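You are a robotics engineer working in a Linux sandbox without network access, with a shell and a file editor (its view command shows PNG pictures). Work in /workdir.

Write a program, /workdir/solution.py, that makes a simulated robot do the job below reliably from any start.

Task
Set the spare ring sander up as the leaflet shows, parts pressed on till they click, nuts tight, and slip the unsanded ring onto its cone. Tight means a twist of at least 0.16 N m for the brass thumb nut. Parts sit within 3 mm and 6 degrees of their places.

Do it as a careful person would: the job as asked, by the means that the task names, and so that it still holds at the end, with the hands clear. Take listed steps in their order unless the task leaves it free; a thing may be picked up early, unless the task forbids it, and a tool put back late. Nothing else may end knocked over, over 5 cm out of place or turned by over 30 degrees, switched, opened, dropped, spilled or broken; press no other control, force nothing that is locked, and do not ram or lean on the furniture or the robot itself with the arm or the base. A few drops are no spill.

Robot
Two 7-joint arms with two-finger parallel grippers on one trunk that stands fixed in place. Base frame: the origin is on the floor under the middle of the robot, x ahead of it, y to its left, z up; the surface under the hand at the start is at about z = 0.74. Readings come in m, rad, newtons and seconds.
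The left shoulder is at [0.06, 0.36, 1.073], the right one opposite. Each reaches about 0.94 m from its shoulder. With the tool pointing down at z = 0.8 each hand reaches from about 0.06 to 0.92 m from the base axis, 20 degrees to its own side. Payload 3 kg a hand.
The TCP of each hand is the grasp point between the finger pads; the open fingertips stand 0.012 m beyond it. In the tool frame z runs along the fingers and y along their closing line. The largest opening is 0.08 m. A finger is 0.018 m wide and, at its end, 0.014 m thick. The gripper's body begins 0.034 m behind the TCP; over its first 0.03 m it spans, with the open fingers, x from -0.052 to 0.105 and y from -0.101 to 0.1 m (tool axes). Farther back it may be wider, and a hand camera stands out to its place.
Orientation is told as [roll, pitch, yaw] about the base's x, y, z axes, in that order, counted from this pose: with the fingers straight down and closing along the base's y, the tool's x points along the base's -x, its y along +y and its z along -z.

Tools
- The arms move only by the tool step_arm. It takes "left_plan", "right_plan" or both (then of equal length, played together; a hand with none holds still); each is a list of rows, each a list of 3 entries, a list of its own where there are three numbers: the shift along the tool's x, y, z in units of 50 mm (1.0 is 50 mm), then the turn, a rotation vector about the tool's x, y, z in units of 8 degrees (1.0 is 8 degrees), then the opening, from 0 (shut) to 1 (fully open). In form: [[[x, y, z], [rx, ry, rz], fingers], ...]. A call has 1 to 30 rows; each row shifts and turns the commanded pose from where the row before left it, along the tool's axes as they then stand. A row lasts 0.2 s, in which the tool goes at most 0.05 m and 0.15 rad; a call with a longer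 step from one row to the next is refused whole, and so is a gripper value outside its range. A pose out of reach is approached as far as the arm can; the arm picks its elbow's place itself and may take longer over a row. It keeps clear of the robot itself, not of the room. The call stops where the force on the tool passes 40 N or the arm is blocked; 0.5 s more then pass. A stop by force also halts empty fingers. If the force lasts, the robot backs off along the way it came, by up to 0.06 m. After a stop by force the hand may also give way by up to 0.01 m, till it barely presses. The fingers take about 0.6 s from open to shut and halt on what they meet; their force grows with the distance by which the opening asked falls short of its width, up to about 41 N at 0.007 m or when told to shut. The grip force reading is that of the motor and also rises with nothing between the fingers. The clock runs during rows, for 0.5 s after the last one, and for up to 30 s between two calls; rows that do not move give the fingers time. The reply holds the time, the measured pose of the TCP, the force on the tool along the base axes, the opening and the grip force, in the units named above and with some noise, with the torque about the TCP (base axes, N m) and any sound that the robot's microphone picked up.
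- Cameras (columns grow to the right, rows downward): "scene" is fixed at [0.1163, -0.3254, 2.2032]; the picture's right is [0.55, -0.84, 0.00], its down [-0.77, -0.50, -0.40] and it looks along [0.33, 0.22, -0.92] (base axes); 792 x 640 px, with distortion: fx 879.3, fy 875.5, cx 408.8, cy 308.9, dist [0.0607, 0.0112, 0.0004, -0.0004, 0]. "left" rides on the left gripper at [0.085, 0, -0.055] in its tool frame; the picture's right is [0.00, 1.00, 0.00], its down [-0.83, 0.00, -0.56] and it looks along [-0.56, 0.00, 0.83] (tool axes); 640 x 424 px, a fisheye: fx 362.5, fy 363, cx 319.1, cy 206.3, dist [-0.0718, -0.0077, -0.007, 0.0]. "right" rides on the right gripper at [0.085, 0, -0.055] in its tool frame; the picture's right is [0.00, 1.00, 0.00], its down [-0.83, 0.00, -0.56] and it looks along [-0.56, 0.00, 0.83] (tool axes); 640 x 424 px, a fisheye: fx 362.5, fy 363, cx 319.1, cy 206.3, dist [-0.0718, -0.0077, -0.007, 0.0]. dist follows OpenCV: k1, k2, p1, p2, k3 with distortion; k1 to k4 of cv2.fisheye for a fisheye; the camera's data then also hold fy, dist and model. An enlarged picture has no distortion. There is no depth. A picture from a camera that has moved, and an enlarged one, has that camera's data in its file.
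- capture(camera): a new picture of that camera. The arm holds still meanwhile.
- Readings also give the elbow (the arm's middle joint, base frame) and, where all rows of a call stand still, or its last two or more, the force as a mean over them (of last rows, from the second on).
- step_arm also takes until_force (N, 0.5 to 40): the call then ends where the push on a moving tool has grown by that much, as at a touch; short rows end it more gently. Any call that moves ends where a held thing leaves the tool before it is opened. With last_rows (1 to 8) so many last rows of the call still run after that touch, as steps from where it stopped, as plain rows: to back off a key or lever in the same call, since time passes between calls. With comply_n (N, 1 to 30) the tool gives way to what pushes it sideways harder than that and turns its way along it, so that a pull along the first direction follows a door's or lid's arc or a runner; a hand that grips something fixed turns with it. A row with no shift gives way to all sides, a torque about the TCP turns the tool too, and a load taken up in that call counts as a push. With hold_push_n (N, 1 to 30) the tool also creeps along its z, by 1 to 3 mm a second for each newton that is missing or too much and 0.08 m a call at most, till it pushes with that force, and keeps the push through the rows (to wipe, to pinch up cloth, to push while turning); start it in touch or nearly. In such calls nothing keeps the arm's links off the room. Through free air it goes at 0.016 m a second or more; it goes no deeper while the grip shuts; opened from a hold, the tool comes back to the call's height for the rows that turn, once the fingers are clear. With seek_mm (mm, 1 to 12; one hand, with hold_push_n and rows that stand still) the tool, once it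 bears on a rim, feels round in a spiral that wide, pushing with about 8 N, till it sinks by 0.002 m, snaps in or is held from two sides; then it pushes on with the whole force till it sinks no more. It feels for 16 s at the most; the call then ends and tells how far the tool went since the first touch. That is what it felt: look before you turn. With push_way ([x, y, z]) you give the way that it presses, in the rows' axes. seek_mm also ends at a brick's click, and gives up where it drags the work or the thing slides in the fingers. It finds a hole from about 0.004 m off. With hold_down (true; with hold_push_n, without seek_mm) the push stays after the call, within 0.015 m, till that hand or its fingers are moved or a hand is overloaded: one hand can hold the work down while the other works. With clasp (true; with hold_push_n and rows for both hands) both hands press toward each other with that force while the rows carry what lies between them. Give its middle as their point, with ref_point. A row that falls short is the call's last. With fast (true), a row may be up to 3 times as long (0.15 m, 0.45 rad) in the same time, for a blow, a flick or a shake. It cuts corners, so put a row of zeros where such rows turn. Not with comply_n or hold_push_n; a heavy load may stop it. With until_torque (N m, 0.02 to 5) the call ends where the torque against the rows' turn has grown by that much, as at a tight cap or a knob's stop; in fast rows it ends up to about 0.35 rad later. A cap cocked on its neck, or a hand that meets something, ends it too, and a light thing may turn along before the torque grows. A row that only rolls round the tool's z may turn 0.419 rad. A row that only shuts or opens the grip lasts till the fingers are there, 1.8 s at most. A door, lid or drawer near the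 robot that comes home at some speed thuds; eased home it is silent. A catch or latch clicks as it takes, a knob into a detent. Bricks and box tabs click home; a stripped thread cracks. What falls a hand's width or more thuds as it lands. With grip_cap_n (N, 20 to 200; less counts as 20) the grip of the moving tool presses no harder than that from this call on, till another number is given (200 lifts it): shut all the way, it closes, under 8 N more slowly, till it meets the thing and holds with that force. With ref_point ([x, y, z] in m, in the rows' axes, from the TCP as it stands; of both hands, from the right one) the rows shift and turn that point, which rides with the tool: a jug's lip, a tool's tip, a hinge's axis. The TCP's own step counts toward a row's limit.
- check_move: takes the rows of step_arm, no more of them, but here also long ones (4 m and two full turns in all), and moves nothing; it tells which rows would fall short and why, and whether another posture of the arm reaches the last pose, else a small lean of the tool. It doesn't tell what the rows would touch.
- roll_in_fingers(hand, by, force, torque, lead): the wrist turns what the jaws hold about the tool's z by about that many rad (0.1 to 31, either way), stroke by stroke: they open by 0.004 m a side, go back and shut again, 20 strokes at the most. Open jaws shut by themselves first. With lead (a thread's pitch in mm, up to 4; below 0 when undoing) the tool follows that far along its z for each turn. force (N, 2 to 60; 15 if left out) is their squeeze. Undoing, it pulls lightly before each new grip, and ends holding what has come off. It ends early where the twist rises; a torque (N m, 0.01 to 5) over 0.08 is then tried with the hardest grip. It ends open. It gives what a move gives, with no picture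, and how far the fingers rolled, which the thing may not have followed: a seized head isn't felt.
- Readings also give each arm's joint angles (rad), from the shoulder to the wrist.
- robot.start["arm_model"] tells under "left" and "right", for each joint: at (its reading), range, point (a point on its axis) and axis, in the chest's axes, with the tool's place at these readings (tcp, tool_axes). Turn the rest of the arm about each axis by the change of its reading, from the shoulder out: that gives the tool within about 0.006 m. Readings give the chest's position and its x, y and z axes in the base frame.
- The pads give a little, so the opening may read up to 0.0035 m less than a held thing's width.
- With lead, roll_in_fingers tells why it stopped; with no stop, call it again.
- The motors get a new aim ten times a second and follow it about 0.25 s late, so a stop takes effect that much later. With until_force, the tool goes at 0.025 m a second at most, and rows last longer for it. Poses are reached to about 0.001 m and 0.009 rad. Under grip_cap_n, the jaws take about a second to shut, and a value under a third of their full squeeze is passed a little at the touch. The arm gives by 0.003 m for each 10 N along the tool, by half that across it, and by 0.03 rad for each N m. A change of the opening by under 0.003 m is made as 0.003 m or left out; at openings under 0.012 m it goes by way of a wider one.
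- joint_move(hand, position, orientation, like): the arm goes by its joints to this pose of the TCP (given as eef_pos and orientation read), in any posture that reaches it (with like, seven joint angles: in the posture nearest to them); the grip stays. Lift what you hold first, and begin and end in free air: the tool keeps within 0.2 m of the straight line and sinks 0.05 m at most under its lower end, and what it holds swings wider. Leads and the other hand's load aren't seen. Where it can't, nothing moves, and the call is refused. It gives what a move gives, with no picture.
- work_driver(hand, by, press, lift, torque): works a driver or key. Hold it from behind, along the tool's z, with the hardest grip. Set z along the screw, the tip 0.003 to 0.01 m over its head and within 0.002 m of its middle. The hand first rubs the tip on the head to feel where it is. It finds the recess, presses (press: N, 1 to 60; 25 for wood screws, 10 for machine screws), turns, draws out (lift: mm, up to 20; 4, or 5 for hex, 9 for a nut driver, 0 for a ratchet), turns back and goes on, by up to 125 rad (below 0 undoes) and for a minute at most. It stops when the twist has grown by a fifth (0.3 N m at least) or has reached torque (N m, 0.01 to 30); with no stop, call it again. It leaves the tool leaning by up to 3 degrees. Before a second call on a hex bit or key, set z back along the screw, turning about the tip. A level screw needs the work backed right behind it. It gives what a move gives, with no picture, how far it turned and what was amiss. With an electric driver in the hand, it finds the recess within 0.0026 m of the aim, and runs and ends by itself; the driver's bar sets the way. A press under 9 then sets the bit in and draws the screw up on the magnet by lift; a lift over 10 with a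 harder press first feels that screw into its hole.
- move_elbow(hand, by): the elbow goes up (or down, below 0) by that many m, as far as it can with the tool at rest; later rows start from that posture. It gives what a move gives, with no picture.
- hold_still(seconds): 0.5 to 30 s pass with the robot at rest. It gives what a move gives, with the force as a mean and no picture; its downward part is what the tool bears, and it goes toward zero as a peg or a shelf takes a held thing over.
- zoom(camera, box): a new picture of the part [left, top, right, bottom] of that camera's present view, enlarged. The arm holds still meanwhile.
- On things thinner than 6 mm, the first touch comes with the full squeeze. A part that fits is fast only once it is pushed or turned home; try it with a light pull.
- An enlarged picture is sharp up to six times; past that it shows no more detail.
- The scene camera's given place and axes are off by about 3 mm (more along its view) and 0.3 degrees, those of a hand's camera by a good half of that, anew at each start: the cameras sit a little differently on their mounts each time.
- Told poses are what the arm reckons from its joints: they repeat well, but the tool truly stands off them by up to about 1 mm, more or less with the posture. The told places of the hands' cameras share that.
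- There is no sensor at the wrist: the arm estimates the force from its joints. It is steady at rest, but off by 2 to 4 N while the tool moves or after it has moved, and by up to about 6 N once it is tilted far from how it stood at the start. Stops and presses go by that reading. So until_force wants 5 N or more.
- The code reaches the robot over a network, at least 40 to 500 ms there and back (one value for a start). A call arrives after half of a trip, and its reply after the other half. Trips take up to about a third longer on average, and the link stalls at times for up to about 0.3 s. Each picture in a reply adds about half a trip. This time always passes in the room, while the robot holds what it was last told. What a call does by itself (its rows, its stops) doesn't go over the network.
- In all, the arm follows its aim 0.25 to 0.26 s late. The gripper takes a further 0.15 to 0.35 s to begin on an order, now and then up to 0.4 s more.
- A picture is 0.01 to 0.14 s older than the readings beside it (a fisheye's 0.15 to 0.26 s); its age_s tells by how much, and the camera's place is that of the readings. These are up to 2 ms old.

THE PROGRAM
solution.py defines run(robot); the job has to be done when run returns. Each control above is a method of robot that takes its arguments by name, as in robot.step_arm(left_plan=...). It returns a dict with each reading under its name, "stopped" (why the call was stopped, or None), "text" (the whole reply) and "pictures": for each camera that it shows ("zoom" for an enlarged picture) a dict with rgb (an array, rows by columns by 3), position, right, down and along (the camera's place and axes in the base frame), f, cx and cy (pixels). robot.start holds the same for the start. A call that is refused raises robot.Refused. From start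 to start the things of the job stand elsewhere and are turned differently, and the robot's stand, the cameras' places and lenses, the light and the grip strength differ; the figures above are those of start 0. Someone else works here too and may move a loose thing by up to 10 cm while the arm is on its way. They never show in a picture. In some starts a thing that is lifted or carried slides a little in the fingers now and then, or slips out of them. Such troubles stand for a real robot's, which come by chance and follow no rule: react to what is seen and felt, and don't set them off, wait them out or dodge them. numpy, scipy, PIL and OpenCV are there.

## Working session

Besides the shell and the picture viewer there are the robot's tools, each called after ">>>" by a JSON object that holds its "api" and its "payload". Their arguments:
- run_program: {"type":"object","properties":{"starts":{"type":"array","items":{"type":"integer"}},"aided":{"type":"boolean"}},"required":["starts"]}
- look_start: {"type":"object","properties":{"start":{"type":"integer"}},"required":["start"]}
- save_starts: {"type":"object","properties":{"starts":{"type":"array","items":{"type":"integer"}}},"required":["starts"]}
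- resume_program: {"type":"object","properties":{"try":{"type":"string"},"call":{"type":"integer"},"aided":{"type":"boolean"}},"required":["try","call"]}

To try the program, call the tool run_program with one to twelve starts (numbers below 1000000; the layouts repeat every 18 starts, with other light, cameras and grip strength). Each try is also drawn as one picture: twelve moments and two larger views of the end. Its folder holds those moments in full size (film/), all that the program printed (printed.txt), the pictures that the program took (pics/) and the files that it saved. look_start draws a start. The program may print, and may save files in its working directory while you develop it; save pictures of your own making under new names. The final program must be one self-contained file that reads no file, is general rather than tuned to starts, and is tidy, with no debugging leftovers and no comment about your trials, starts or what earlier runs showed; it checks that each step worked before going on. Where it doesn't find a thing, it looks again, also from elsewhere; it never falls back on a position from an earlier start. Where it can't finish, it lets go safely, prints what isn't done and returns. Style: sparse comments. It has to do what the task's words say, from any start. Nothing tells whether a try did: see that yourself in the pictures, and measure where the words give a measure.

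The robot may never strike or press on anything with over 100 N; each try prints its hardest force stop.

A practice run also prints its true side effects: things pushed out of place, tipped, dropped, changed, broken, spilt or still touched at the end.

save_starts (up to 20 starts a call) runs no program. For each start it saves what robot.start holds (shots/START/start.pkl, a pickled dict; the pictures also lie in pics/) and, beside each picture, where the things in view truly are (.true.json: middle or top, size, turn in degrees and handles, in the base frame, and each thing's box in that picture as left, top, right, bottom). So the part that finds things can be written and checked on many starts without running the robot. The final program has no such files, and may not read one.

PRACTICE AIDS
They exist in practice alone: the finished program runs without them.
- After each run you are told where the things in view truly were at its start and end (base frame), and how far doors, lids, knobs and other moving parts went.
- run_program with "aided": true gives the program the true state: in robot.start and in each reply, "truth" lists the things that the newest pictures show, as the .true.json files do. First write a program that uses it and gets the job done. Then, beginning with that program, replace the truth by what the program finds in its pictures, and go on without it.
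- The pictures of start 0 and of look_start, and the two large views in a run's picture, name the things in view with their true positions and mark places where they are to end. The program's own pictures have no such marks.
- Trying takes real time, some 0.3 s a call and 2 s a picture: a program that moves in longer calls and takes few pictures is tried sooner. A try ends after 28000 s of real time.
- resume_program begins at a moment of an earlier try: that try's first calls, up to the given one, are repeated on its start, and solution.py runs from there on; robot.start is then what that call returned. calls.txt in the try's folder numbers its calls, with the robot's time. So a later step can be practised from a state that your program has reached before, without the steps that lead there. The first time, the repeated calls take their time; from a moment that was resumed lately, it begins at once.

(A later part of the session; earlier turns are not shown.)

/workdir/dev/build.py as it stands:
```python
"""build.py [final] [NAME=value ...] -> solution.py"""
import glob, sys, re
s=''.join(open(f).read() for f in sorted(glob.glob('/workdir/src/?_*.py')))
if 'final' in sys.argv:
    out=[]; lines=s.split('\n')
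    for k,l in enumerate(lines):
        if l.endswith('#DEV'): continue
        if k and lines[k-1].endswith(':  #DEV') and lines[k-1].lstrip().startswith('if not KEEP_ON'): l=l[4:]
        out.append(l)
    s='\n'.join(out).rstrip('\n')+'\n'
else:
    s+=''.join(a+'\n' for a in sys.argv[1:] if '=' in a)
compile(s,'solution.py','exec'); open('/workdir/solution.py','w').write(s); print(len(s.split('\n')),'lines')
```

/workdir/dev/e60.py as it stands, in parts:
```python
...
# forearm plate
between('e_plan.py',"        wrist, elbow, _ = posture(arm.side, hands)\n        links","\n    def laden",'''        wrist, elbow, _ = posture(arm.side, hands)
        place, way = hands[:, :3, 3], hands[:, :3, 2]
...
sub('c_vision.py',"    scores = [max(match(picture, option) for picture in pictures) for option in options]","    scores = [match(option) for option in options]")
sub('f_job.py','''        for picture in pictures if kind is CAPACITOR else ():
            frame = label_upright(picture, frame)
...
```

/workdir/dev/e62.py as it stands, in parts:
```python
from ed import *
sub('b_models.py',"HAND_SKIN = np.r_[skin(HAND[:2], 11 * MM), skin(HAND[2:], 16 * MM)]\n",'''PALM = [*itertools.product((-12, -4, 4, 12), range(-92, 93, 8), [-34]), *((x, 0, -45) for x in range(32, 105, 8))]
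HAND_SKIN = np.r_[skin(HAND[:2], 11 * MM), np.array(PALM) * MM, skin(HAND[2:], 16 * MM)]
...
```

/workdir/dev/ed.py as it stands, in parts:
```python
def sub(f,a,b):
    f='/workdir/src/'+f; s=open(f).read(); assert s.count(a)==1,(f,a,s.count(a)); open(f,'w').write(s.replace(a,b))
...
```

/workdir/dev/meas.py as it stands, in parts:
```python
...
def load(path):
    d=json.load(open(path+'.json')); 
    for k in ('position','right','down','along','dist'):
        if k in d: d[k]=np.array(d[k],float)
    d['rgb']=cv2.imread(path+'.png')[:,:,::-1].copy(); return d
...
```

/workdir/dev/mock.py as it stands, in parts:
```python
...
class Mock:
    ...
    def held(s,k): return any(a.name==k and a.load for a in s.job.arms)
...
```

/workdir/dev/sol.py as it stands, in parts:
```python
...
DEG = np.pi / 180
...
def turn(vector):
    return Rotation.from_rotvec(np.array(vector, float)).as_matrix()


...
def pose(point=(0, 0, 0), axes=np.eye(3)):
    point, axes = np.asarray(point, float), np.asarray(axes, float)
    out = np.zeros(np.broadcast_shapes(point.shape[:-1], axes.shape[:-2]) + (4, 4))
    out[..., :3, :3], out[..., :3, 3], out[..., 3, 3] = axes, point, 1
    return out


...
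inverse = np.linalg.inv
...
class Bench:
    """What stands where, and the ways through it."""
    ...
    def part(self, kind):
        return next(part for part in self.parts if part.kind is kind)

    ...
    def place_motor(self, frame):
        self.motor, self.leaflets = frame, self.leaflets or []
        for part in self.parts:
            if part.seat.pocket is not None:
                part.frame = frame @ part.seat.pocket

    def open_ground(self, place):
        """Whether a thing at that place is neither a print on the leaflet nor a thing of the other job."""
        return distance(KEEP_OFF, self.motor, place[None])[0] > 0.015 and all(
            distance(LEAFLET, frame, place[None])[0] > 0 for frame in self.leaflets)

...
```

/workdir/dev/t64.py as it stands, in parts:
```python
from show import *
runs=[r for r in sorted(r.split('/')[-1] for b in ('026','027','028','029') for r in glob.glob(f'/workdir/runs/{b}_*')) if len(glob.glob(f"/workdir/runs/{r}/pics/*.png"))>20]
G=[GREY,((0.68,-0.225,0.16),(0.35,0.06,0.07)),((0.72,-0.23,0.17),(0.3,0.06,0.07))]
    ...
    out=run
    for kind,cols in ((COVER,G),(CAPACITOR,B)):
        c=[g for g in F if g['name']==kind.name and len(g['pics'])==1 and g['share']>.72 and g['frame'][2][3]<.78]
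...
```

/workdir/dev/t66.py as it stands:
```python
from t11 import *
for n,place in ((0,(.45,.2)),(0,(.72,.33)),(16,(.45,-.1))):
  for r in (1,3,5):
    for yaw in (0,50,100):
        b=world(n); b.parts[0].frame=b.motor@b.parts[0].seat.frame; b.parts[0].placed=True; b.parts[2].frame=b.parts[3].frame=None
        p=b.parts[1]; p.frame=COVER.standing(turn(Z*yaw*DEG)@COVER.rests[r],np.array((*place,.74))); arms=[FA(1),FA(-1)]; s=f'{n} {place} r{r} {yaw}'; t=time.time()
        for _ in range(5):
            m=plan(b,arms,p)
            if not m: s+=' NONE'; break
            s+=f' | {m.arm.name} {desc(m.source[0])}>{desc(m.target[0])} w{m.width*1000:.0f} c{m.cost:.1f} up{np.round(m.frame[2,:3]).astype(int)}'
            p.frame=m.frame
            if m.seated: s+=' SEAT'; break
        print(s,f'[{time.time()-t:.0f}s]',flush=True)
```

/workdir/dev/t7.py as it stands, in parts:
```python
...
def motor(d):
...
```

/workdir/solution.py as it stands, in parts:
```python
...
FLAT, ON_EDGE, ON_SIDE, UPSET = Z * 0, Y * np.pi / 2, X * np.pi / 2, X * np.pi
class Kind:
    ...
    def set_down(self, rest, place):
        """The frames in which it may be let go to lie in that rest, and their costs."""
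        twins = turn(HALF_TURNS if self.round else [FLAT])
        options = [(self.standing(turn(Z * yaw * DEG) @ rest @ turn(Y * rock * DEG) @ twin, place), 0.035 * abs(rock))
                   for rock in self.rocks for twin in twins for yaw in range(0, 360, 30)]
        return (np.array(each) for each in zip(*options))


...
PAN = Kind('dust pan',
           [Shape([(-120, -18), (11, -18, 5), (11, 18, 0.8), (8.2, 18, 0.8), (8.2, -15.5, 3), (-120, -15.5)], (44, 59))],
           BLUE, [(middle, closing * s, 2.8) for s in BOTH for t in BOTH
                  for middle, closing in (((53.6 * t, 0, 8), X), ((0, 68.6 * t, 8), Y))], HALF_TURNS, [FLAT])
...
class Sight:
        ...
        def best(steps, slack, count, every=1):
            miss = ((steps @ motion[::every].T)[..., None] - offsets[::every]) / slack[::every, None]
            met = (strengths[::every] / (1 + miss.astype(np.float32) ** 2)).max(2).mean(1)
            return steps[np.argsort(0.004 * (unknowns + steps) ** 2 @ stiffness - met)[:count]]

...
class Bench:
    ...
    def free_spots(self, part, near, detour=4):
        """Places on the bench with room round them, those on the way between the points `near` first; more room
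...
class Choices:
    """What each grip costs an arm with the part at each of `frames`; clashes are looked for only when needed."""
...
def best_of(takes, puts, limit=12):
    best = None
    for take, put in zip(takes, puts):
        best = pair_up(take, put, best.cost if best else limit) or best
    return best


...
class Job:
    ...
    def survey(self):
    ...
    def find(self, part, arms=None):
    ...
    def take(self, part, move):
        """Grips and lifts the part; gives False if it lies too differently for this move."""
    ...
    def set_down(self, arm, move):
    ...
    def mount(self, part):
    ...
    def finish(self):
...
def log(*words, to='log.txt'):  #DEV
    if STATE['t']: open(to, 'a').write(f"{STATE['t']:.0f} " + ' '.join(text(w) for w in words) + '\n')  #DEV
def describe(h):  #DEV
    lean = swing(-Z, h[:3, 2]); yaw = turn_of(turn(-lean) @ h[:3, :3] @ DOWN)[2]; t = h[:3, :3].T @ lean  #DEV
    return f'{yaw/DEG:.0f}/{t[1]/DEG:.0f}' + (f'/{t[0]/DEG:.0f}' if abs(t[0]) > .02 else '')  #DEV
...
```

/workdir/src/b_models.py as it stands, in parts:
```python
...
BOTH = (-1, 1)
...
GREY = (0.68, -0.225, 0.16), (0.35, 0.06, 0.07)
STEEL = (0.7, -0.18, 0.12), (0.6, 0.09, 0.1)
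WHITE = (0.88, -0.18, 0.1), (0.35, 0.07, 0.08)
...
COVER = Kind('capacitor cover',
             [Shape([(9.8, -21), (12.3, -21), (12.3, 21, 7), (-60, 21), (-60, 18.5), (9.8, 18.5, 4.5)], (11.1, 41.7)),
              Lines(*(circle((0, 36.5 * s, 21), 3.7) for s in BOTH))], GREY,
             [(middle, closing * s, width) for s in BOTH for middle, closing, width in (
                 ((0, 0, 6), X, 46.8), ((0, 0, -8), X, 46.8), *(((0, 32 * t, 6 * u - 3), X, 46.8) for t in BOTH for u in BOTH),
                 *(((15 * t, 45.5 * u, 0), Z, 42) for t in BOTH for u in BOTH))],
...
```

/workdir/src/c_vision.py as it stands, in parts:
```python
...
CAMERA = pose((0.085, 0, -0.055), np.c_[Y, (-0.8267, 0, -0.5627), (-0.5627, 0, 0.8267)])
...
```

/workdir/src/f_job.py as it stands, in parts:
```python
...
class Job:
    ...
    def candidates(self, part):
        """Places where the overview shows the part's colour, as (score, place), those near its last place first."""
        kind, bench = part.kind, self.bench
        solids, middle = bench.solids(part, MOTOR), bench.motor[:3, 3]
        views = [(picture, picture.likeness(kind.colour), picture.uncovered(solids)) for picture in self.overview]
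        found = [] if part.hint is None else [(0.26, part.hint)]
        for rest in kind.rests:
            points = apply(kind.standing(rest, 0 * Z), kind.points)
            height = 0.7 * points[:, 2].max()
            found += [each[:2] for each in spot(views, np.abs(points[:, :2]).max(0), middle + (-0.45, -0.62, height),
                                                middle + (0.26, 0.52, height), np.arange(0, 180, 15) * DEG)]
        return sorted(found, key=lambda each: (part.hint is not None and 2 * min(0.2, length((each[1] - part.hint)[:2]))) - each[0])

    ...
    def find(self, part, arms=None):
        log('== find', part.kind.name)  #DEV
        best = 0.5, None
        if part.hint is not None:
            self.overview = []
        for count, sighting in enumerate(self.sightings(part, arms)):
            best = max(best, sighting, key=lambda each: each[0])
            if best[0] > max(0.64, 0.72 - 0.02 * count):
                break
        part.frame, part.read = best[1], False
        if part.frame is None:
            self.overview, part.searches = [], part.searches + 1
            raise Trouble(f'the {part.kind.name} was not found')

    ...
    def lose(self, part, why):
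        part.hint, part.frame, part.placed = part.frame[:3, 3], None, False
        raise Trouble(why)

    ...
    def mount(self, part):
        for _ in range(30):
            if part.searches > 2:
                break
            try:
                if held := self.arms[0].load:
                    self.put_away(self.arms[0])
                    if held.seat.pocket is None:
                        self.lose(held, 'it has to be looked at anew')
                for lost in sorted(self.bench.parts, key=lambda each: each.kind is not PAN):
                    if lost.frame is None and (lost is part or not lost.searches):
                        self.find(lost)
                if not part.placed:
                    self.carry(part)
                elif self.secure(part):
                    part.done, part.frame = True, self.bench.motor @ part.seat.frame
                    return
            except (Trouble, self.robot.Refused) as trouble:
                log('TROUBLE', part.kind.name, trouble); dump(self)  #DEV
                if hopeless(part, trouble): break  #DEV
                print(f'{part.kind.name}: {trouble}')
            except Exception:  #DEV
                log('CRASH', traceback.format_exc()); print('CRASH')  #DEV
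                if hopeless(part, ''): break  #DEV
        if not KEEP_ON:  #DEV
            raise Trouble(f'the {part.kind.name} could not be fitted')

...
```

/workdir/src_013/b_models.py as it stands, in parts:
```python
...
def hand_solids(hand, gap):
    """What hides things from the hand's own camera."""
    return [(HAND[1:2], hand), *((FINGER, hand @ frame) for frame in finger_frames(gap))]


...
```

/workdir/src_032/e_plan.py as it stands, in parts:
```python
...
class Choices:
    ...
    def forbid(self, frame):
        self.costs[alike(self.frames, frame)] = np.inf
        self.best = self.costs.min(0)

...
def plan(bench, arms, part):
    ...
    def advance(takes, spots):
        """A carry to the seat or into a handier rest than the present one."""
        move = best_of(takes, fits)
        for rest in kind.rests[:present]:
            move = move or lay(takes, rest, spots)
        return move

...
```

View /tmp/m.png

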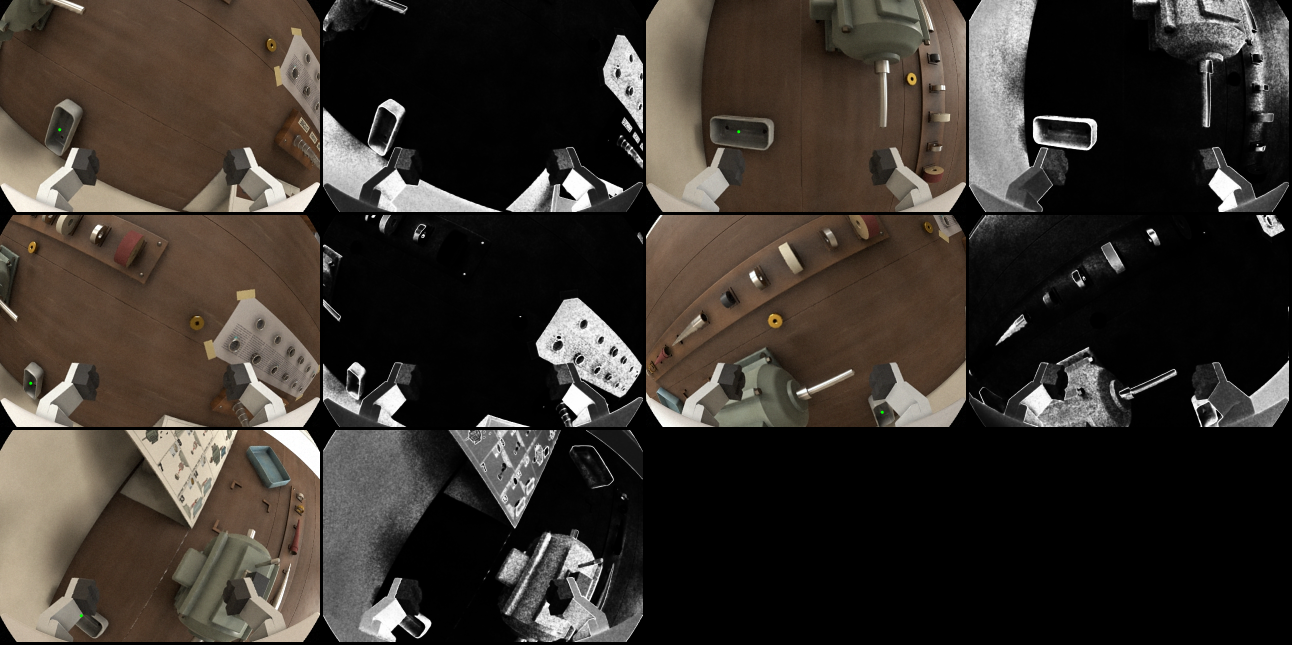

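```bash
cd /workdir/dev; export OMP_NUM_THREADS=1 OPENBLAS_NUM_THREADS=1
python - <<'E'
from ed import *
sub('f_job.py',"                        self.lose(held, 'it has to be looked at anew')\n","                        held.hint, held.frame = held.frame[:3, 3], None  # it may have been misjudged\n")
sub('f_job.py',"middle + (0.26, 0.52, height)","middle + (0.26, 0.6, height)")
sub('b_models.py',"STEEL = (","SHADED = (-0.05, -0.23, 0.15), (0.4, 0.04, 0.05)\nSTEEL = (")
sub('b_models.py',"for s in BOTH))], GREY,","for s in BOTH))], (GREY, SHADED),")
E
sed -i "s/^G=.*/G=[GREY,(GREY,SHADED)]/; s/((COVER,G),(CAPACITOR,B))/((COVER,G),)/; s/('026','027','028','029')/('029','032')/" t64.py; python t64.py | paste - - 
cat > t71.py <<'E'
from ids import *
run='032_start88'
files=sorted(glob.glob(f'/workdir/runs/{run}/pics/*.png'),key=lambda f:int(os.path.basename(f).split('_')[0]))[3:]
T=[(int(l.split()[0]),int(l.split()[1])) for l in open(f'/workdir/runs/{run}/calls.log') if l.split()[2:3]==['picture']]
job=Job.__new__(Job); job.bench=b=Bench(); b.place_motor(pose((.737,-.05,.74))); b.leaflets=[pose((.8457,-.3518,.7403),turn(Z*DEG))]; job.overview=[]
for (t,n),f in zip(T,files):
    if 'zoom' not in f and 577<t<700:
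        p=load(f[:-4]); p.hiders=hand_solids(p.told@inverse(CAMERA),.08); job.overview.append(p)
        for col in (GREY,(GREY,SHADED)):
            COVER.colour=col
            print(t,[(round(float(s),2),(q[:2]*1000).round().tolist()) for s,q in job.candidates(b.part(COVER)) if b.open_ground(q)][:4])
E
python t71.py
```

```text
029_start66 |  0.74/0.40  0.74/0.39	029_start67 |  0.83/0.61  0.82/0.61
029_start68 |  0.00/0.67  0.00/0.63	029_start69 |  0.68/0.44  0.68/0.44
029_start70 |  0.73/0.40  0.72/0.40	029_start71 |  0.75/0.44  0.76/0.44
029_start72 |  0.63/0.43  0.64/0.43	029_start73 |  0.70/0.41  0.69/0.40
029_start74 |  0.64/0.41  0.64/0.41	029_start75 |  0.76/0.41  0.77/0.41
029_start76 |  0.71/0.56  0.71/0.58	029_start77 |  0.73/0.42  0.74/0.41
032_start78 |  0.84/0.47  0.83/0.47	032_start79 |  0.82/0.47  0.82/0.47
032_start80 |  0.73/0.46  0.73/0.46	032_start81 |  0.68/0.44  0.68/0.44
032_start82 |  0.78/0.46  0.78/0.46	032_start83 |  0.71/0.45  0.71/0.46
032_start84 |  0.76/0.41  0.76/0.41	032_start85 |  0.79/0.63  0.80/0.62
032_start86 |  0.71/0.46  0.67/0.46	032_start87 |  0.74/0.44  0.73/0.44
032_start88 |  0.00/0.73  0.00/0.73	032_start89 |  0.78/0.34  0.79/0.34
579 [(0.58, [905.0, 443.0]), (0.58, [905.0, 443.0]), (0.52, [992.0, 284.0]), (0.52, [992.0, 284.0])]
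579 [(0.58, [905.0, 443.0]), (0.58, [905.0, 443.0]), (0.56, [881.0, 167.0]), (0.56, [881.0, 167.0])]
614 [(0.55, [914.0, 446.0]), (0.55, [914.0, 446.0]), (0.45, [992.0, 29.0]), (0.45, [992.0, 29.0])]
614 [(0.56, [881.0, 167.0]), (0.56, [881.0, 167.0]), (0.55, [932.0, 149.0]), (0.55, [932.0, 149.0])]
645 [(0.55, [914.0, 446.0]), (0.55, [914.0, 446.0]), (0.44, [602.0, 461.0]), (0.44, [602.0, 461.0])]
645 [(0.62, [950.0, 146.0]), (0.62, [950.0, 146.0]), (0.62, [950.0, 146.0]), (0.62, [950.0, 146.0])]
663 [(0.55, [914.0, 446.0]), (0.55, [914.0, 446.0]), (0.41, [575.0, 464.0]), (0.41, [575.0, 464.0])]
663 [(0.6, [950.0, 146.0]), (0.6, [950.0, 146.0]), (0.6, [950.0, 146.0]), (0.6, [950.0, 146.0])]
680 [(0.55, [914.0, 446.0]), (0.55, [914.0, 446.0]), (0.4, [578.0, 464.0]), (0.4, [578.0, 464.0])]
680 [(0.6, [950.0, 146.0]), (0.6, [950.0, 146.0]), (0.6, [950.0, 146.0]), (0.6, [950.0, 146.0])]
684 [(0.55, [914.0, 446.0]), (0.55, [914.0, 446.0]), (0.38, [575.0, 464.0]), (0.38, [575.0, 464.0])]
684 [(0.6, [950.0, 146.0]), (0.6, [950.0, 146.0]), (0.6, [950.0, 146.0]), (0.6, [950.0, 146.0])]
693 [(0.55, [914.0, 446.0]), (0.55, [914.0, 446.0]), (0.38, [575.0, 464.0]), (0.38, [575.0, 464.0])]
693 [(0.59, [950.0, 146.0]), (0.59, [950.0, 146.0]), (0.59, [950.0, 146.0]), (0.59, [950.0, 146.0])]
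699 [(0.55, [914.0, 446.0]), (0.55, [914.0, 446.0]), (0.38, [575.0, 464.0]), (0.38, [575.0, 464.0])]
699 [(0.59, [950.0, 146.0]), (0.59, [950.0, 146.0]), (0.59, [950.0, 146.0]), (0.59, [950.0, 146.0])]
```

```bash
cd /workdir/dev; export OMP_NUM_THREADS=1 OPENBLAS_NUM_THREADS=1
cat > x7.py <<'E'


def to_rest(job, part, rest):
    bench, kind = job.bench, part.kind
    for _ in range(3):
        takes = [Choices(bench, arm, part, part.frame @ kind.twins) for arm in job.arms]
        move = None
        for place in bench.free_spots(part, [part.frame[:3, 3], bench.motor[:3, 3]]):
            frames, costs = kind.set_down(turn(rest), place)
            if move := best_of(takes, [Choices(bench, t.arm, part, frames, extra=costs[:, None] + np.where(t.best < np.inf, 0, np.inf)) for t in takes]): break
        if not move: log('NO UPSET'); return
        log('== upset', rest, describe(move.source[0]), describe(move.target[0]), move.width)
        if job.take(part, move):
            job.set_down(move.arm, move); return
def run(robot):
    job = Job(robot); job.survey()
    for lost in sorted(job.bench.parts, key=lambda each: each.kind is not PAN):
        if lost.frame is None: job.find(lost)
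    job.mount(job.bench.parts[0])
    part = job.bench.parts[1]
    which = int(round(job.bench.motor[1, 3] / 0.05)) % 2
    try:
        to_rest(job, part, ON_SIDE)
        to_rest(job, part, ON_EDGE if which else UPSET)
    except Trouble as e: log('TROUBLE upset', e)
    if part.frame is not None:
        log('UPSET DONE', part.frame[2, :3]); part.hint, part.frame = part.frame[:3, 3], None
    job.mount(part)
    job.finish()
    print([p.done for p in job.bench.parts[:2]])
E
python mock.py 7 | tail -1; cd ..; python dev/build.py "KEEP_ON=True" "LIMIT=2500"; cat dev/x7.py >> solution.py; python -c "import solution"
```

```text
7 done [1, 1, 1, 1, 1, 1, 1, 1, 1, 1, 1, 1, 1, 1] sim 929 calls 277 pics 92 cpu 69
1897 lines
```

>>> {"api": "run_program", "payload": {"starts": [0,5,6,12], "aided": true}}

```text
start 0: the program ran to its end; ended at 343 s after 140 calls; force stops 0; side effects: none; picture: runs/033_start0/film.png
truly, at the start (base frame, m): blue dust pan middle [0.694, -0.442, 0.758], turned -9.0 degrees; unsanded ring middle [0.562, -0.33, 0.759], turned 90.0 degrees; steel flange middle [0.562, 0.17, 0.765], turned -90.0 degrees; emery drum middle [0.562, 0.355, 0.774], turned -90.0 degrees; hard felt wheel middle [0.562, 0.23, 0.772], turned -90.0 degrees; steel flange middle [0.562, 0.295, 0.765], turned -90.0 degrees; capacitor cover middle [0.794, 0.223, 0.761], turned 61.0 degrees; steel taper middle [0.562, -0.027, 0.76], turned -118.0 degrees; sandpaper cone middle [0.562, -0.18, 0.761], turned 90.0 degrees; brass clamp ring middle [0.562, -0.275, 0.762], turned -180.0 degrees; black locking collar middle [0.562, 0.105, 0.761], turned 0.0 degrees; black capacitor middle [0.82, 0.389, 0.753], turned -22.0 degrees; brass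 thumb nut middle [0.723, 0.422, 0.748], turned 116.0 degrees; brass thumb nut middle [0.367, 0.169, 0.748], turned 14.0 degrees
truly, at the end (base frame, m): blue dust pan middle [0.694, -0.442, 0.758], turned -9.0 degrees; unsanded ring middle [0.562, -0.33, 0.759], turned 90.0 degrees; steel flange middle [0.562, 0.17, 0.765], turned -90.0 degrees; emery drum middle [0.562, 0.355, 0.774], turned -90.0 degrees; hard felt wheel middle [0.562, 0.23, 0.772], turned -90.0 degrees; steel flange middle [0.562, 0.295, 0.765], turned -90.0 degrees; capacitor cover middle [0.738, 0.049, 0.923], turned 90.0 degrees; steel taper middle [0.562, -0.027, 0.76], turned -118.0 degrees; sandpaper cone middle [0.562, -0.18, 0.761], turned 90.0 degrees; brass clamp ring middle [0.562, -0.275, 0.762], turned -180.0 degrees; black locking collar middle [0.562, 0.105, 0.761], turned 0.0 degrees; black capacitor middle [0.737, 0.05, 0.919], turned 91.0 degrees; brass thumb nut middle [0.723, 0.422, 0.748], turned 116.0 degrees; brass thumb nut middle [0.367, 0.169, 0.748], turned 14.0 degrees; large plain band middle [0.552, 0.624, 0.745], turned -50.0 degrees
[True, True]

start 5: the program ran to its end; ended at 494 s after 198 calls; force stops 0; side effects: none; picture: runs/033_start5/film.png
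truly, at the start (base frame, m): blue dust pan middle [0.626, -0.516, 0.758], turned -54.0 degrees; unsanded ring middle [0.562, -0.38, 0.759], turned 90.0 degrees; steel flange middle [0.562, 0.12, 0.765], turned -90.0 degrees; emery drum middle [0.562, 0.305, 0.774], turned -90.0 degrees; hard felt wheel middle [0.562, 0.18, 0.772], turned -90.0 degrees; steel flange middle [0.562, 0.245, 0.765], turned -90.0 degrees; capacitor cover middle [0.79, 0.275, 0.761], turned 60.0 degrees; steel taper middle [0.562, -0.077, 0.76], turned -118.0 degrees; sandpaper cone middle [0.562, -0.23, 0.761], turned 90.0 degrees; brass clamp ring middle [0.562, -0.325, 0.762], turned -180.0 degrees; black locking collar middle [0.562, 0.055, 0.761], turned 0.0 degrees; black capacitor middle [0.773, 0.436, 0.753], turned -154.0 degrees; brass thumb nut middle [0.634, 0.275, 0.748], turned 13.0 degrees; brass thumb nut middle [0.693, 0.329, 0.748], turned 163.0 degrees
truly, at the end (base frame, m): blue dust pan middle [0.626, -0.516, 0.758], turned -54.0 degrees; unsanded ring middle [0.562, -0.38, 0.759], turned 90.0 degrees; steel flange middle [0.562, 0.12, 0.765], turned -90.0 degrees; emery drum middle [0.562, 0.305, 0.774], turned -90.0 degrees; hard felt wheel middle [0.562, 0.18, 0.772], turned -90.0 degrees; steel flange middle [0.562, 0.245, 0.765], turned -90.0 degrees; capacitor cover middle [0.738, 0.001, 0.925], turned 90.0 degrees; steel taper middle [0.562, -0.077, 0.76], turned -118.0 degrees; sandpaper cone middle [0.562, -0.23, 0.761], turned 90.0 degrees; brass clamp ring middle [0.562, -0.325, 0.762], turned -180.0 degrees; black locking collar middle [0.562, 0.055, 0.761], turned 0.0 degrees; brass thumb nut middle [0.634, 0.275, 0.748], turned 13.0 degrees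; brass thumb nut middle [0.691, 0.329, 0.748], turned 163.0 degrees; large plain band middle [0.552, 0.574, 0.745], turned -50.0 degrees
capacitor: it is not where it was
capacitor cover: it is not where it was
[True, True]

start 6: the program ran to its end; ended at 426 s after 148 calls; force stops 0; side effects: none; picture: runs/033_start6/film.png
truly, at the start (base frame, m): blue dust pan middle [0.764, -0.341, 0.758], turned -103.0 degrees; unsanded ring middle [0.612, -0.33, 0.759], turned 90.0 degrees; steel flange middle [0.612, 0.17, 0.765], turned -90.0 degrees; emery drum middle [0.612, 0.355, 0.774], turned -90.0 degrees; hard felt wheel middle [0.612, 0.23, 0.772], turned -90.0 degrees; steel flange middle [0.612, 0.295, 0.765], turned -90.0 degrees; capacitor cover middle [0.787, 0.269, 0.761], turned -16.0 degrees; steel taper middle [0.612, -0.027, 0.76], turned -118.0 degrees; sandpaper cone middle [0.612, -0.18, 0.761], turned 90.0 degrees; brass clamp ring middle [0.612, -0.275, 0.762], turned -180.0 degrees; black locking collar middle [0.612, 0.105, 0.761], turned 0.0 degrees; black capacitor middle [0.682, 0.21, 0.753], turned -3.0 degrees; brass thumb nut middle [0.498, 0.316, 0.748], turned -90.0 degrees; brass thumb nut middle [0.628, 0.446, 0.748], turned 107.0 degrees
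truly, at the end (base frame, m): blue dust pan middle [0.764, -0.341, 0.758], turned -103.0 degrees; unsanded ring middle [0.612, -0.33, 0.759], turned 90.0 degrees; steel flange middle [0.612, 0.17, 0.765], turned -90.0 degrees; emery drum middle [0.612, 0.355, 0.774], turned -90.0 degrees; hard felt wheel middle [0.612, 0.23, 0.772], turned -90.0 degrees; steel flange middle [0.612, 0.295, 0.765], turned -90.0 degrees; capacitor cover middle [0.788, 0.05, 0.923], turned -90.0 degrees; steel taper middle [0.612, -0.027, 0.76], turned -118.0 degrees; sandpaper cone middle [0.612, -0.18, 0.761], turned 90.0 degrees; brass clamp ring middle [0.612, -0.275, 0.762], turned -180.0 degrees; black locking collar middle [0.612, 0.105, 0.761], turned 0.0 degrees; black capacitor middle [0.787, 0.05, 0.918], turned 90.0 degrees; brass thumb nut middle [0.498, 0.316, 0.748], turned -90.0 degrees; brass thumb nut middle [0.628, 0.446, 0.748], turned 107.0 degrees
[True, True]

start 12: the program ran to its end; ended at 413 s after 187 calls; force stops 0; side effects: none; picture: runs/033_start12/film.png
truly, at the start (base frame, m): blue dust pan middle [0.75, -0.517, 0.758], turned 129.0 degrees; unsanded ring middle [0.612, -0.38, 0.759], turned 90.0 degrees; steel flange middle [0.612, 0.12, 0.765], turned -90.0 degrees; emery drum middle [0.612, 0.305, 0.774], turned -90.0 degrees; hard felt wheel middle [0.612, 0.18, 0.772], turned -90.0 degrees; steel flange middle [0.612, 0.245, 0.765], turned -90.0 degrees; capacitor cover middle [0.73, 0.256, 0.761], turned -89.0 degrees; steel taper middle [0.612, -0.077, 0.76], turned -118.0 degrees; sandpaper cone middle [0.612, -0.23, 0.761], turned 90.0 degrees; brass clamp ring middle [0.612, -0.325, 0.762], turned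 -180.0 degrees; black locking collar middle [0.612, 0.055, 0.761], turned 0.0 degrees; black capacitor middle [0.7, 0.349, 0.753], turned -14.0 degrees; brass thumb nut middle [0.805, 0.193, 0.748], turned 32.0 degrees; brass thumb nut middle [0.525, 0.346, 0.748], turned -123.0 degrees
truly, at the end (base frame, m): blue dust pan middle [0.75, -0.517, 0.758], turned 129.0 degrees; unsanded ring middle [0.612, -0.38, 0.759], turned 90.0 degrees; steel flange middle [0.612, 0.12, 0.765], turned -90.0 degrees; emery drum middle [0.612, 0.305, 0.774], turned -90.0 degrees; hard felt wheel middle [0.612, 0.18, 0.772], turned -90.0 degrees; steel flange middle [0.612, 0.245, 0.765], turned -90.0 degrees; capacitor cover middle [0.788, 0.0, 0.923], turned -90.0 degrees; steel taper middle [0.612, -0.077, 0.76], turned -118.0 degrees; sandpaper cone middle [0.612, -0.23, 0.761], turned 90.0 degrees; brass clamp ring middle [0.612, -0.325, 0.762], turned -180.0 degrees; black locking collar middle [0.612, 0.055, 0.761], turned 0.0 degrees; black capacitor middle [0.787, 0.0, 0.918], turned 89.0 degrees; brass thumb nut middle [0.805, 0.193, 0.748], turned 32.0 degrees; brass thumb nut middle [0.525, 0.346, 0.748], turned -123.0 degrees
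capacitor: it slipped out of the fingers
[True, True]
```

```bash
cd /workdir; for s in 0 5 6 12; do echo "--- $s"; awk '/== upset/{f=1} f' runs/033_start$s/log.txt | grep -v "cover \[[0-9]* [0-9]*\]" | grep -v " off \|TOP" | sed 's/capacitor cover//; s/\] \[\([-0-9.]* [-0-9.]* [-0-9.]*\) [^]]*\]/] [\1]/' | cut -c1-130; done | head -150
```

```text
--- 0
237 == upset [1.57 0.00 0.00] -119/-30 120/60 0.05
242 fit  [99] share 0.91 moved [0.10 0.26 -0.18] [0.00 0.00 -0.00] true-est [-0.27 0.06 0.22]
246 approach left 0.26 side [0.06 0.07 -0.00] of 10 F [0.70 0.00 -0.30] False
249 gripped 47.0 for 46.8
261 fit  [107] share 0.85 moved [-0.13 -0.08 1.09] [0.07 -0.07 -0.36] true-est [0.16 0.45 1.09]
265 approach left 0.44 side [0.08 -0.11 -0.00] of 10 F [0.60 -1.10 1.60] False
268 approach left 0.94 side [-0.22 0.39 -0.00] of 6 F [2.30 -1.90 2.80] False
270 NO UPSET
270 UPSET DONE [0.00 1.00 -0.00]
270 == find 
279 fit  [115] share 0.81 moved [0.35 0.04 0.42] [-0.15 0.35 -0.69] true-est [-0.22 0.99 0.20]
279 fit  [117] share 0.70 moved [0.05 0.39 -0.26] [-0.18 0.03 0.77] true-est [0.08 0.63 0.88]
279 identify [791.8 311.3 815.0] share 0.76 [787.9 309.0 793.4] up [-0.00 -1.00 0.00]
279 == carry  left -59/-45 > 90/45 True 4.85
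305 fit  [123] share 0.90 moved [0.45 0.49 0.55] [0.00 0.00 -0.73] true-est [-0.32 0.54 0.07]
309 approach left -0.68 side [-0.44 0.14 -0.01] of 10 F [1.10 -0.90 1.20] False
312 gripped 47.0 for 46.8
322 fit  [131] share 0.80 moved [0.30 -0.38 0.06] [-0.52 0.09 -0.75] true-est [-0.32 1.21 -0.38]
327 approach left 0.05 side [0.09 -0.04 0.00] of 8 F [1.40 0.50 -0.30] False
333 approach left 3.32 side [0.19 -0.03 0.00] of 10 F [1.40 -1.00 5.40] False
333 fit  [135] share 0.83 moved [0.71 -0.43 0.13] [-0.43 -0.32 -0.71] true-est [-0.43 0.82 -0.57]
333 in 1.93 clicks 0
337 fit  [138] share 0.83 moved [0.71 -0.48 -0.22] [-0.14 -0.11 -0.03] true-est [-0.47 0.69 -0.04]
337 proud 1.55 fast False
--- 5
276 == upset [1.57 0.00 0.00] -120/-30 120/60 0.05
282 fit  [119] share 0.87 moved [0.73 0.16 0.14] [0.00 0.00 0.13] true-est [-1.41 -0.01 -0.06]
285 approach left 0.36 side [-0.39 0.68 -0.02] of 10 F [-0.60 -0.90 0.20] False
288 gripped 47.0 for 46.8
299 fit  [127] share 0.83 moved [-0.84 -0.12 0.50] [-0.33 0.25 -0.42] true-est [-0.99 1.06 0.05]
302 approach left -0.30 side [-0.11 0.04 -0.00] of 10 F [-1.50 1.40 0.80] False
305 approach left 1.20 side [0.10 -0.27 0.00] of 6 F [0.10 1.30 2.90] False
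308 NO UPSET
308 UPSET DONE [-0.00 1.00 -0.00]
308 == find 
315 fit  [135] share 0.79 moved [0.37 -0.01 0.45] [-0.12 0.35 -0.81] true-est [-0.36 0.69 -0.31]
315 fit  [137] share 0.62 moved [-0.05 0.51 -0.19] [0.06 0.04 0.04] true-est [0.06 0.17 0.32]
315 identify [790.4 258.8 815.4] share 0.71 [787.0 259.3 793.9] up [0.00 -1.00 0.00]
342 fit  [140] share 0.12 moved [0.00 0.00 0.02] [0.03 -0.00 -0.06] at [958.1 462.6 760.7] -0.06
342 fit  [143] share 0.27 moved [-0.00 -0.04 -0.01] [-0.01 -0.03 0.02] at [958.1 462.6 760.7] 0.02
342 identify [946.4 489.8 815.4] share 0.19 [958.1 462.6 760.7] up [0.00 0.00 1.00]
342 == carry  left -59/-45 > 90/45 True 4.85
371 fit  [149] share 0.14 moved [-4.31 -3.10 0.14] [0.00 0.00 -0.37] at [782.7 256.2 794.0] 24.0
371 TROUBLE  it is not where it was
371 == find 
380 fit  [153] share 0.69 moved [-0.14 -0.06 -0.11] [-0.04 -0.18 0.25] at [735.1 355.5 760.6] 0.25
380 fit  [155] share 0.71 moved [0.33 -0.19 0.09] [0.44 0.53 0.10] at [735.6 355.3 760.8] 0.53
380 identify [733.4 354.8 769.2] share 0.70 [735.2 355.5 760.7] up [0.00 -0.00 -1.00]
395 fit  [157] share 0.17 moved [0.03 -0.15 -0.05] [-0.12 -0.19 0.09] at [773.8 293.6 793.7] 28.4
395 fit  [159] share 0.07 moved [0.12 -0.23 -0.00] [-0.01 0.04 -0.04] at [773.9 293.6 793.8] 28.4
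395 identify [787.0 259.3 793.9] share 0.12 [773.8 293.8 793.8] up [-0.00 -1.00 -0.00]
395 == carry  left -49/-35 > -60/55 False 2.64
412 fit  [161] share 0.69 moved [0.22 -0.13 -0.05] [0.00 0.00 0.16] at [735.4 355.4 760.7] -0.00
415 approach left 0.45 side [0.20 0.52 -0.00] of 10 F [-0.50 -0.30 0.20] False
419 gripped 47.0 for 46.8
424 fit  [168] share 0.79 moved [0.29 0.12 -0.03] [0.12 0.45 0.48] true-est [-0.62 -0.86 -0.64]
428 approach left -0.42 side [0.38 0.06 0.00] of 10 F [-0.60 0.30 -1.50] False
430 approach left 1.09 side [0.28 -0.04 0.00] of 6 F [0.00 -0.20 1.10] True
432 approach left 0.99 side [0.10 0.10 0.00] of 6 F [-0.60 -0.20 4.10] False
435 == carry  left 120/35 > -90/-55 True 4.94
454 fit  [180] share 0.56 moved [1.56 -2.11 0.01] [0.00 0.00 0.02] true-est [-0.75 1.31 0.19]
458 approach left -0.28 side [0.32 -0.26 -0.00] of 10 F [-0.30 0.30 -0.30] False
461 gripped 47.0 for 46.8
472 fit  [188] share 0.65 moved [-3.26 0.41 -0.18] [-0.20 0.45 -0.13] true-est [-1.39 2.71 -0.79]
472 fit  [188] share 0.65 moved [-3.69 0.40 0.16] [-0.20 0.51 -0.17] true-est [-1.40 3.23 -0.91]
477 approach left 0.45 side [0.44 -0.01 -0.00] of 8 F [1.10 0.80 0.70] False
482 approach left 5.45 side [-0.29 -1.09 0.00] of 10 F [-0.90 -0.20 -0.20] True
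484 approach left 3.45 side [0.70 -1.20 0.00] of 10 F [0.60 0.80 5.20] False
484 fit  [193] share 0.92 moved [1.80 0.52 -0.56] [0.61 1.23 -0.05] true-est [-1.10 1.16 1.63]
484 in 0.50 clicks 0
488 fit  [196] share 0.79 moved [-0.35 0.15 0.35] [0.98 -0.41 -0.38] true-est [-0.91 0.92 1.14]
488 proud 0.66 fast False
--- 6
--- 12
345 == upset [1.57 0.00 0.00] -89/-35 90/55 0.05
350 fit  [157] share 0.87 moved [0.03 0.11 -0.59] [0.00 0.00 -0.00] true-est [-0.93 -0.24 0.41]
354 approach left -0.01 side [-0.08 0.25 -0.00] of 10 F [-0.80 -0.30 1.10] False
357 gripped 46.9 for 46.8
362 TROUBLE upset it slipped out of the fingers
362 == find 
370 fit  [167] share 0.99 moved [-0.09 0.03 -0.16] [-0.03 -0.01 -0.01] true-est [-0.23 -0.03 -0.46]
370 fit  [169] share 0.86 moved [0.04 -0.01 -0.02] [0.36 -0.23 0.06] true-est [-0.36 0.01 -0.60]
370 identify [721.7 195.5 772.4] share 0.93 [721.3 195.0 761.6] up [0.00 -0.00 1.00]
370 == carry  left -37/-10 > -90/-10 True 0.25
382 fit  [171] share 0.91 moved [0.09 0.34 -0.33] [0.00 0.00 -0.06] true-est [-0.41 -0.34 -0.29]
386 approach left -0.25 side [0.35 -0.12 -0.00] of 10 F [0.00 0.20 1.60] False
388 gripped 46.9 for 46.8
394 fit  [178] share 0.74 moved [0.59 0.39 -0.33] [-0.16 0.23 -0.01] true-est [-0.76 0.09 -0.43]
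399 approach left 0.29 side [0.16 -0.47 -0.00] of 8 F [-0.40 -0.40 0.90] False
404 approach left 1.30 side [0.47 -0.03 0.00] of 10 F [0.20 0.30 1.50] False
404 fit  [182] share 0.73 moved [-0.39 0.44 -0.01] [0.10 -0.05 -0.04] true-est [-0.56 0.30 -0.38]
404 in -0.41 clicks 0
407 fit  [185] share 0.84 moved [-0.45 0.30 -0.47] [-0.35 -0.23 0.07] true-est [-0.56 0.15 -0.38]
407 proud -0.47 fast False
```

```bash
cd /workdir/dev; export OMP_NUM_THREADS=1 OPENBLAS_NUM_THREADS=1; grep HEARD ../runs/033_start5/log.txt
python - <<'E'
from ed import *
sub('f_job.py',"""                    if held.seat.pocket is None:
                        held.hint, held.frame = held.frame[:3, 3], None  # it may have been misjudged
""","""                    if held.seat.pocket is None:  # it may have been misjudged
                        held.hint = held.frame[:3, 3]
                        self.find(held)
""")
sub('f_job.py',"""            best = max(best, sighting, key=lambda each: each[0])
            if best[0]""","""            if sighting[0] > best[0]:
                best, part.frame = sighting, sighting[1]  # the hands keep clear of it while the search goes on
            if best[0]""")
sub('e_plan.py',"""    move = best_of(takes, fits)
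    if move or not""","""    move = best_of(takes, fits, 4.5 if kind is COVER else 12)  # the cover goes on best when held by its middle
    if move or not""")
E
cat > x7.py <<'E'


def lay_in(job, part, frame, rest, leads_on=lambda f: True):
    bench, kind = job.bench, part.kind
    takes = [Choices(bench, arm, part, frame @ kind.twins) for arm in job.arms]
    for place in bench.free_spots(part, [frame[:3, 3], bench.motor[:3, 3]], 10)[:4]:
        frames, costs = kind.set_down(turn(rest), place)
        puts = [Choices(bench, t.arm, part, frames, extra=costs[:, None] + np.where(t.best < np.inf, 0, np.inf)) for t in takes]
        for _ in range(6):
            move = best_of(takes, puts)
            if not move: break
            if leads_on(move.frame): return move
            for put in puts: put.forbid(move.frame)
def to_rest(job, part, rest, then=None):
    for _ in range(3):
        move = lay_in(job, part, part.frame, rest, lambda f: then is None or lay_in(job, part, f, then))
        if not move: log('== upset impossible'); return
        log('== upset', rest, describe(move.source[0]), describe(move.target[0]), move.width)
        if job.take(part, move):
            job.set_down(move.arm, move); return
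def run(robot):
    job = Job(robot); job.survey()
    for lost in sorted(job.bench.parts, key=lambda each: each.kind is not PAN):
        if lost.frame is None: job.find(lost)
    job.mount(job.bench.parts[0])
    part = job.bench.parts[1]
    goal = ON_EDGE if int(round(job.bench.motor[1, 3] / 0.05)) % 2 else UPSET
    try:
        to_rest(job, part, ON_SIDE, goal)
        to_rest(job, part, goal)
    except Trouble as e: log('TROUBLE upset', e)
    if part.frame is not None:
        log('UPSET DONE', part.frame[2, :3]); part.hint, part.frame = part.frame[:3, 3], None
    job.mount(part)
    job.finish()
    print([p.done for p in job.bench.parts[:2]])
E
timeout 200 python t66.py | head -9 | cut -c1-200; cd ..; python dev/build.py "KEEP_ON=True" "LIMIT=2500"; cat dev/x7.py >> solution.py; python -c "import solution"
```

```text
271 HEARD [heard: snap]
0 (0.45, 0.2) r1 0 | L -90/55>-120/-35 w47 c2.0 up[0 0 1] | L -120/-20>-90/-20 w47 c0.4 up[0 0 1] SEAT [11s]
0 (0.45, 0.2) r1 50 | L -40/55>-120/-35 w47 c2.0 up[0 0 1] | L -120/-20>-90/-20 w47 c0.4 up[0 0 1] SEAT [15s]
0 (0.45, 0.2) r1 100 | L 10/55>-120/-35 w47 c2.1 up[0 0 1] | L -120/-20>-90/-20 w47 c0.4 up[0 0 1] SEAT [14s]
0 (0.45, 0.2) r3 0 | L -90/35>180/-55 w42 c5.0 up[0 1 0] | L -90/55>-120/-35 w47 c2.0 up[0 0 1] | L -120/-20>-90/-20 w47 c0.4 up[0 0 1] SEAT [14s]
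0 (0.45, 0.2) r3 50 | R 140/35>120/-55 w42 c5.5 up[0 1 0] | L 30/55>-120/-35 w47 c2.0 up[0 0 1] | L -120/-20>-90/-20 w47 c0.4 up[0 0 1] SEAT [17s]
0 (0.45, 0.2) r3 100 | R -170/35>120/-55 w42 c5.5 up[0 1 0] | L 30/55>-120/-35 w47 c2.0 up[0 0 1] | L -120/-20>-90/-20 w47 c0.4 up[0 0 1] SEAT [13s]
0 (0.45, 0.2) r5 0 | L -90/45>-120/-45 w47 c2.0 up[0 1 0] | L -120/55>-120/-35 w47 c2.0 up[0 0 1] | L -120/-20>-90/-20 w47 c0.4 up[0 0 1] SEAT [12s]
0 (0.45, 0.2) r5 50 | L -40/45>-120/-45 w47 c2.0 up[0 1 0] | L -120/55>-120/-35 w47 c2.0 up[0 0 1] | L -120/-20>-90/-20 w47 c0.4 up[0 0 1] SEAT [12s]
0 (0.45, 0.2) r5 100 | L 10/45>-120/-45 w47 c2.0 up[0 1 0] | L -120/55>-120/-35 w47 c2.0 up[0 0 1] | L -120/-20>-90/-20 w47 c0.4 up[0 0 1] SEAT [16s]
1899 lines
Traceback (most recent call last):
  File "/workdir/dev/t66.py", line 13, in <module>
    print(s,f'[{time.time()-t:.0f}s]',flush=True)
    ~~~~~^^^^^^^^^^^^^^^^^^^^^^^^^^^^^^^^^^^^^^^^
BrokenPipeError: [Errno 32] Broken pipe
Exception ignored on flushing sys.stdout:
BrokenPipeError: [Errno 32] Broken pipe
```

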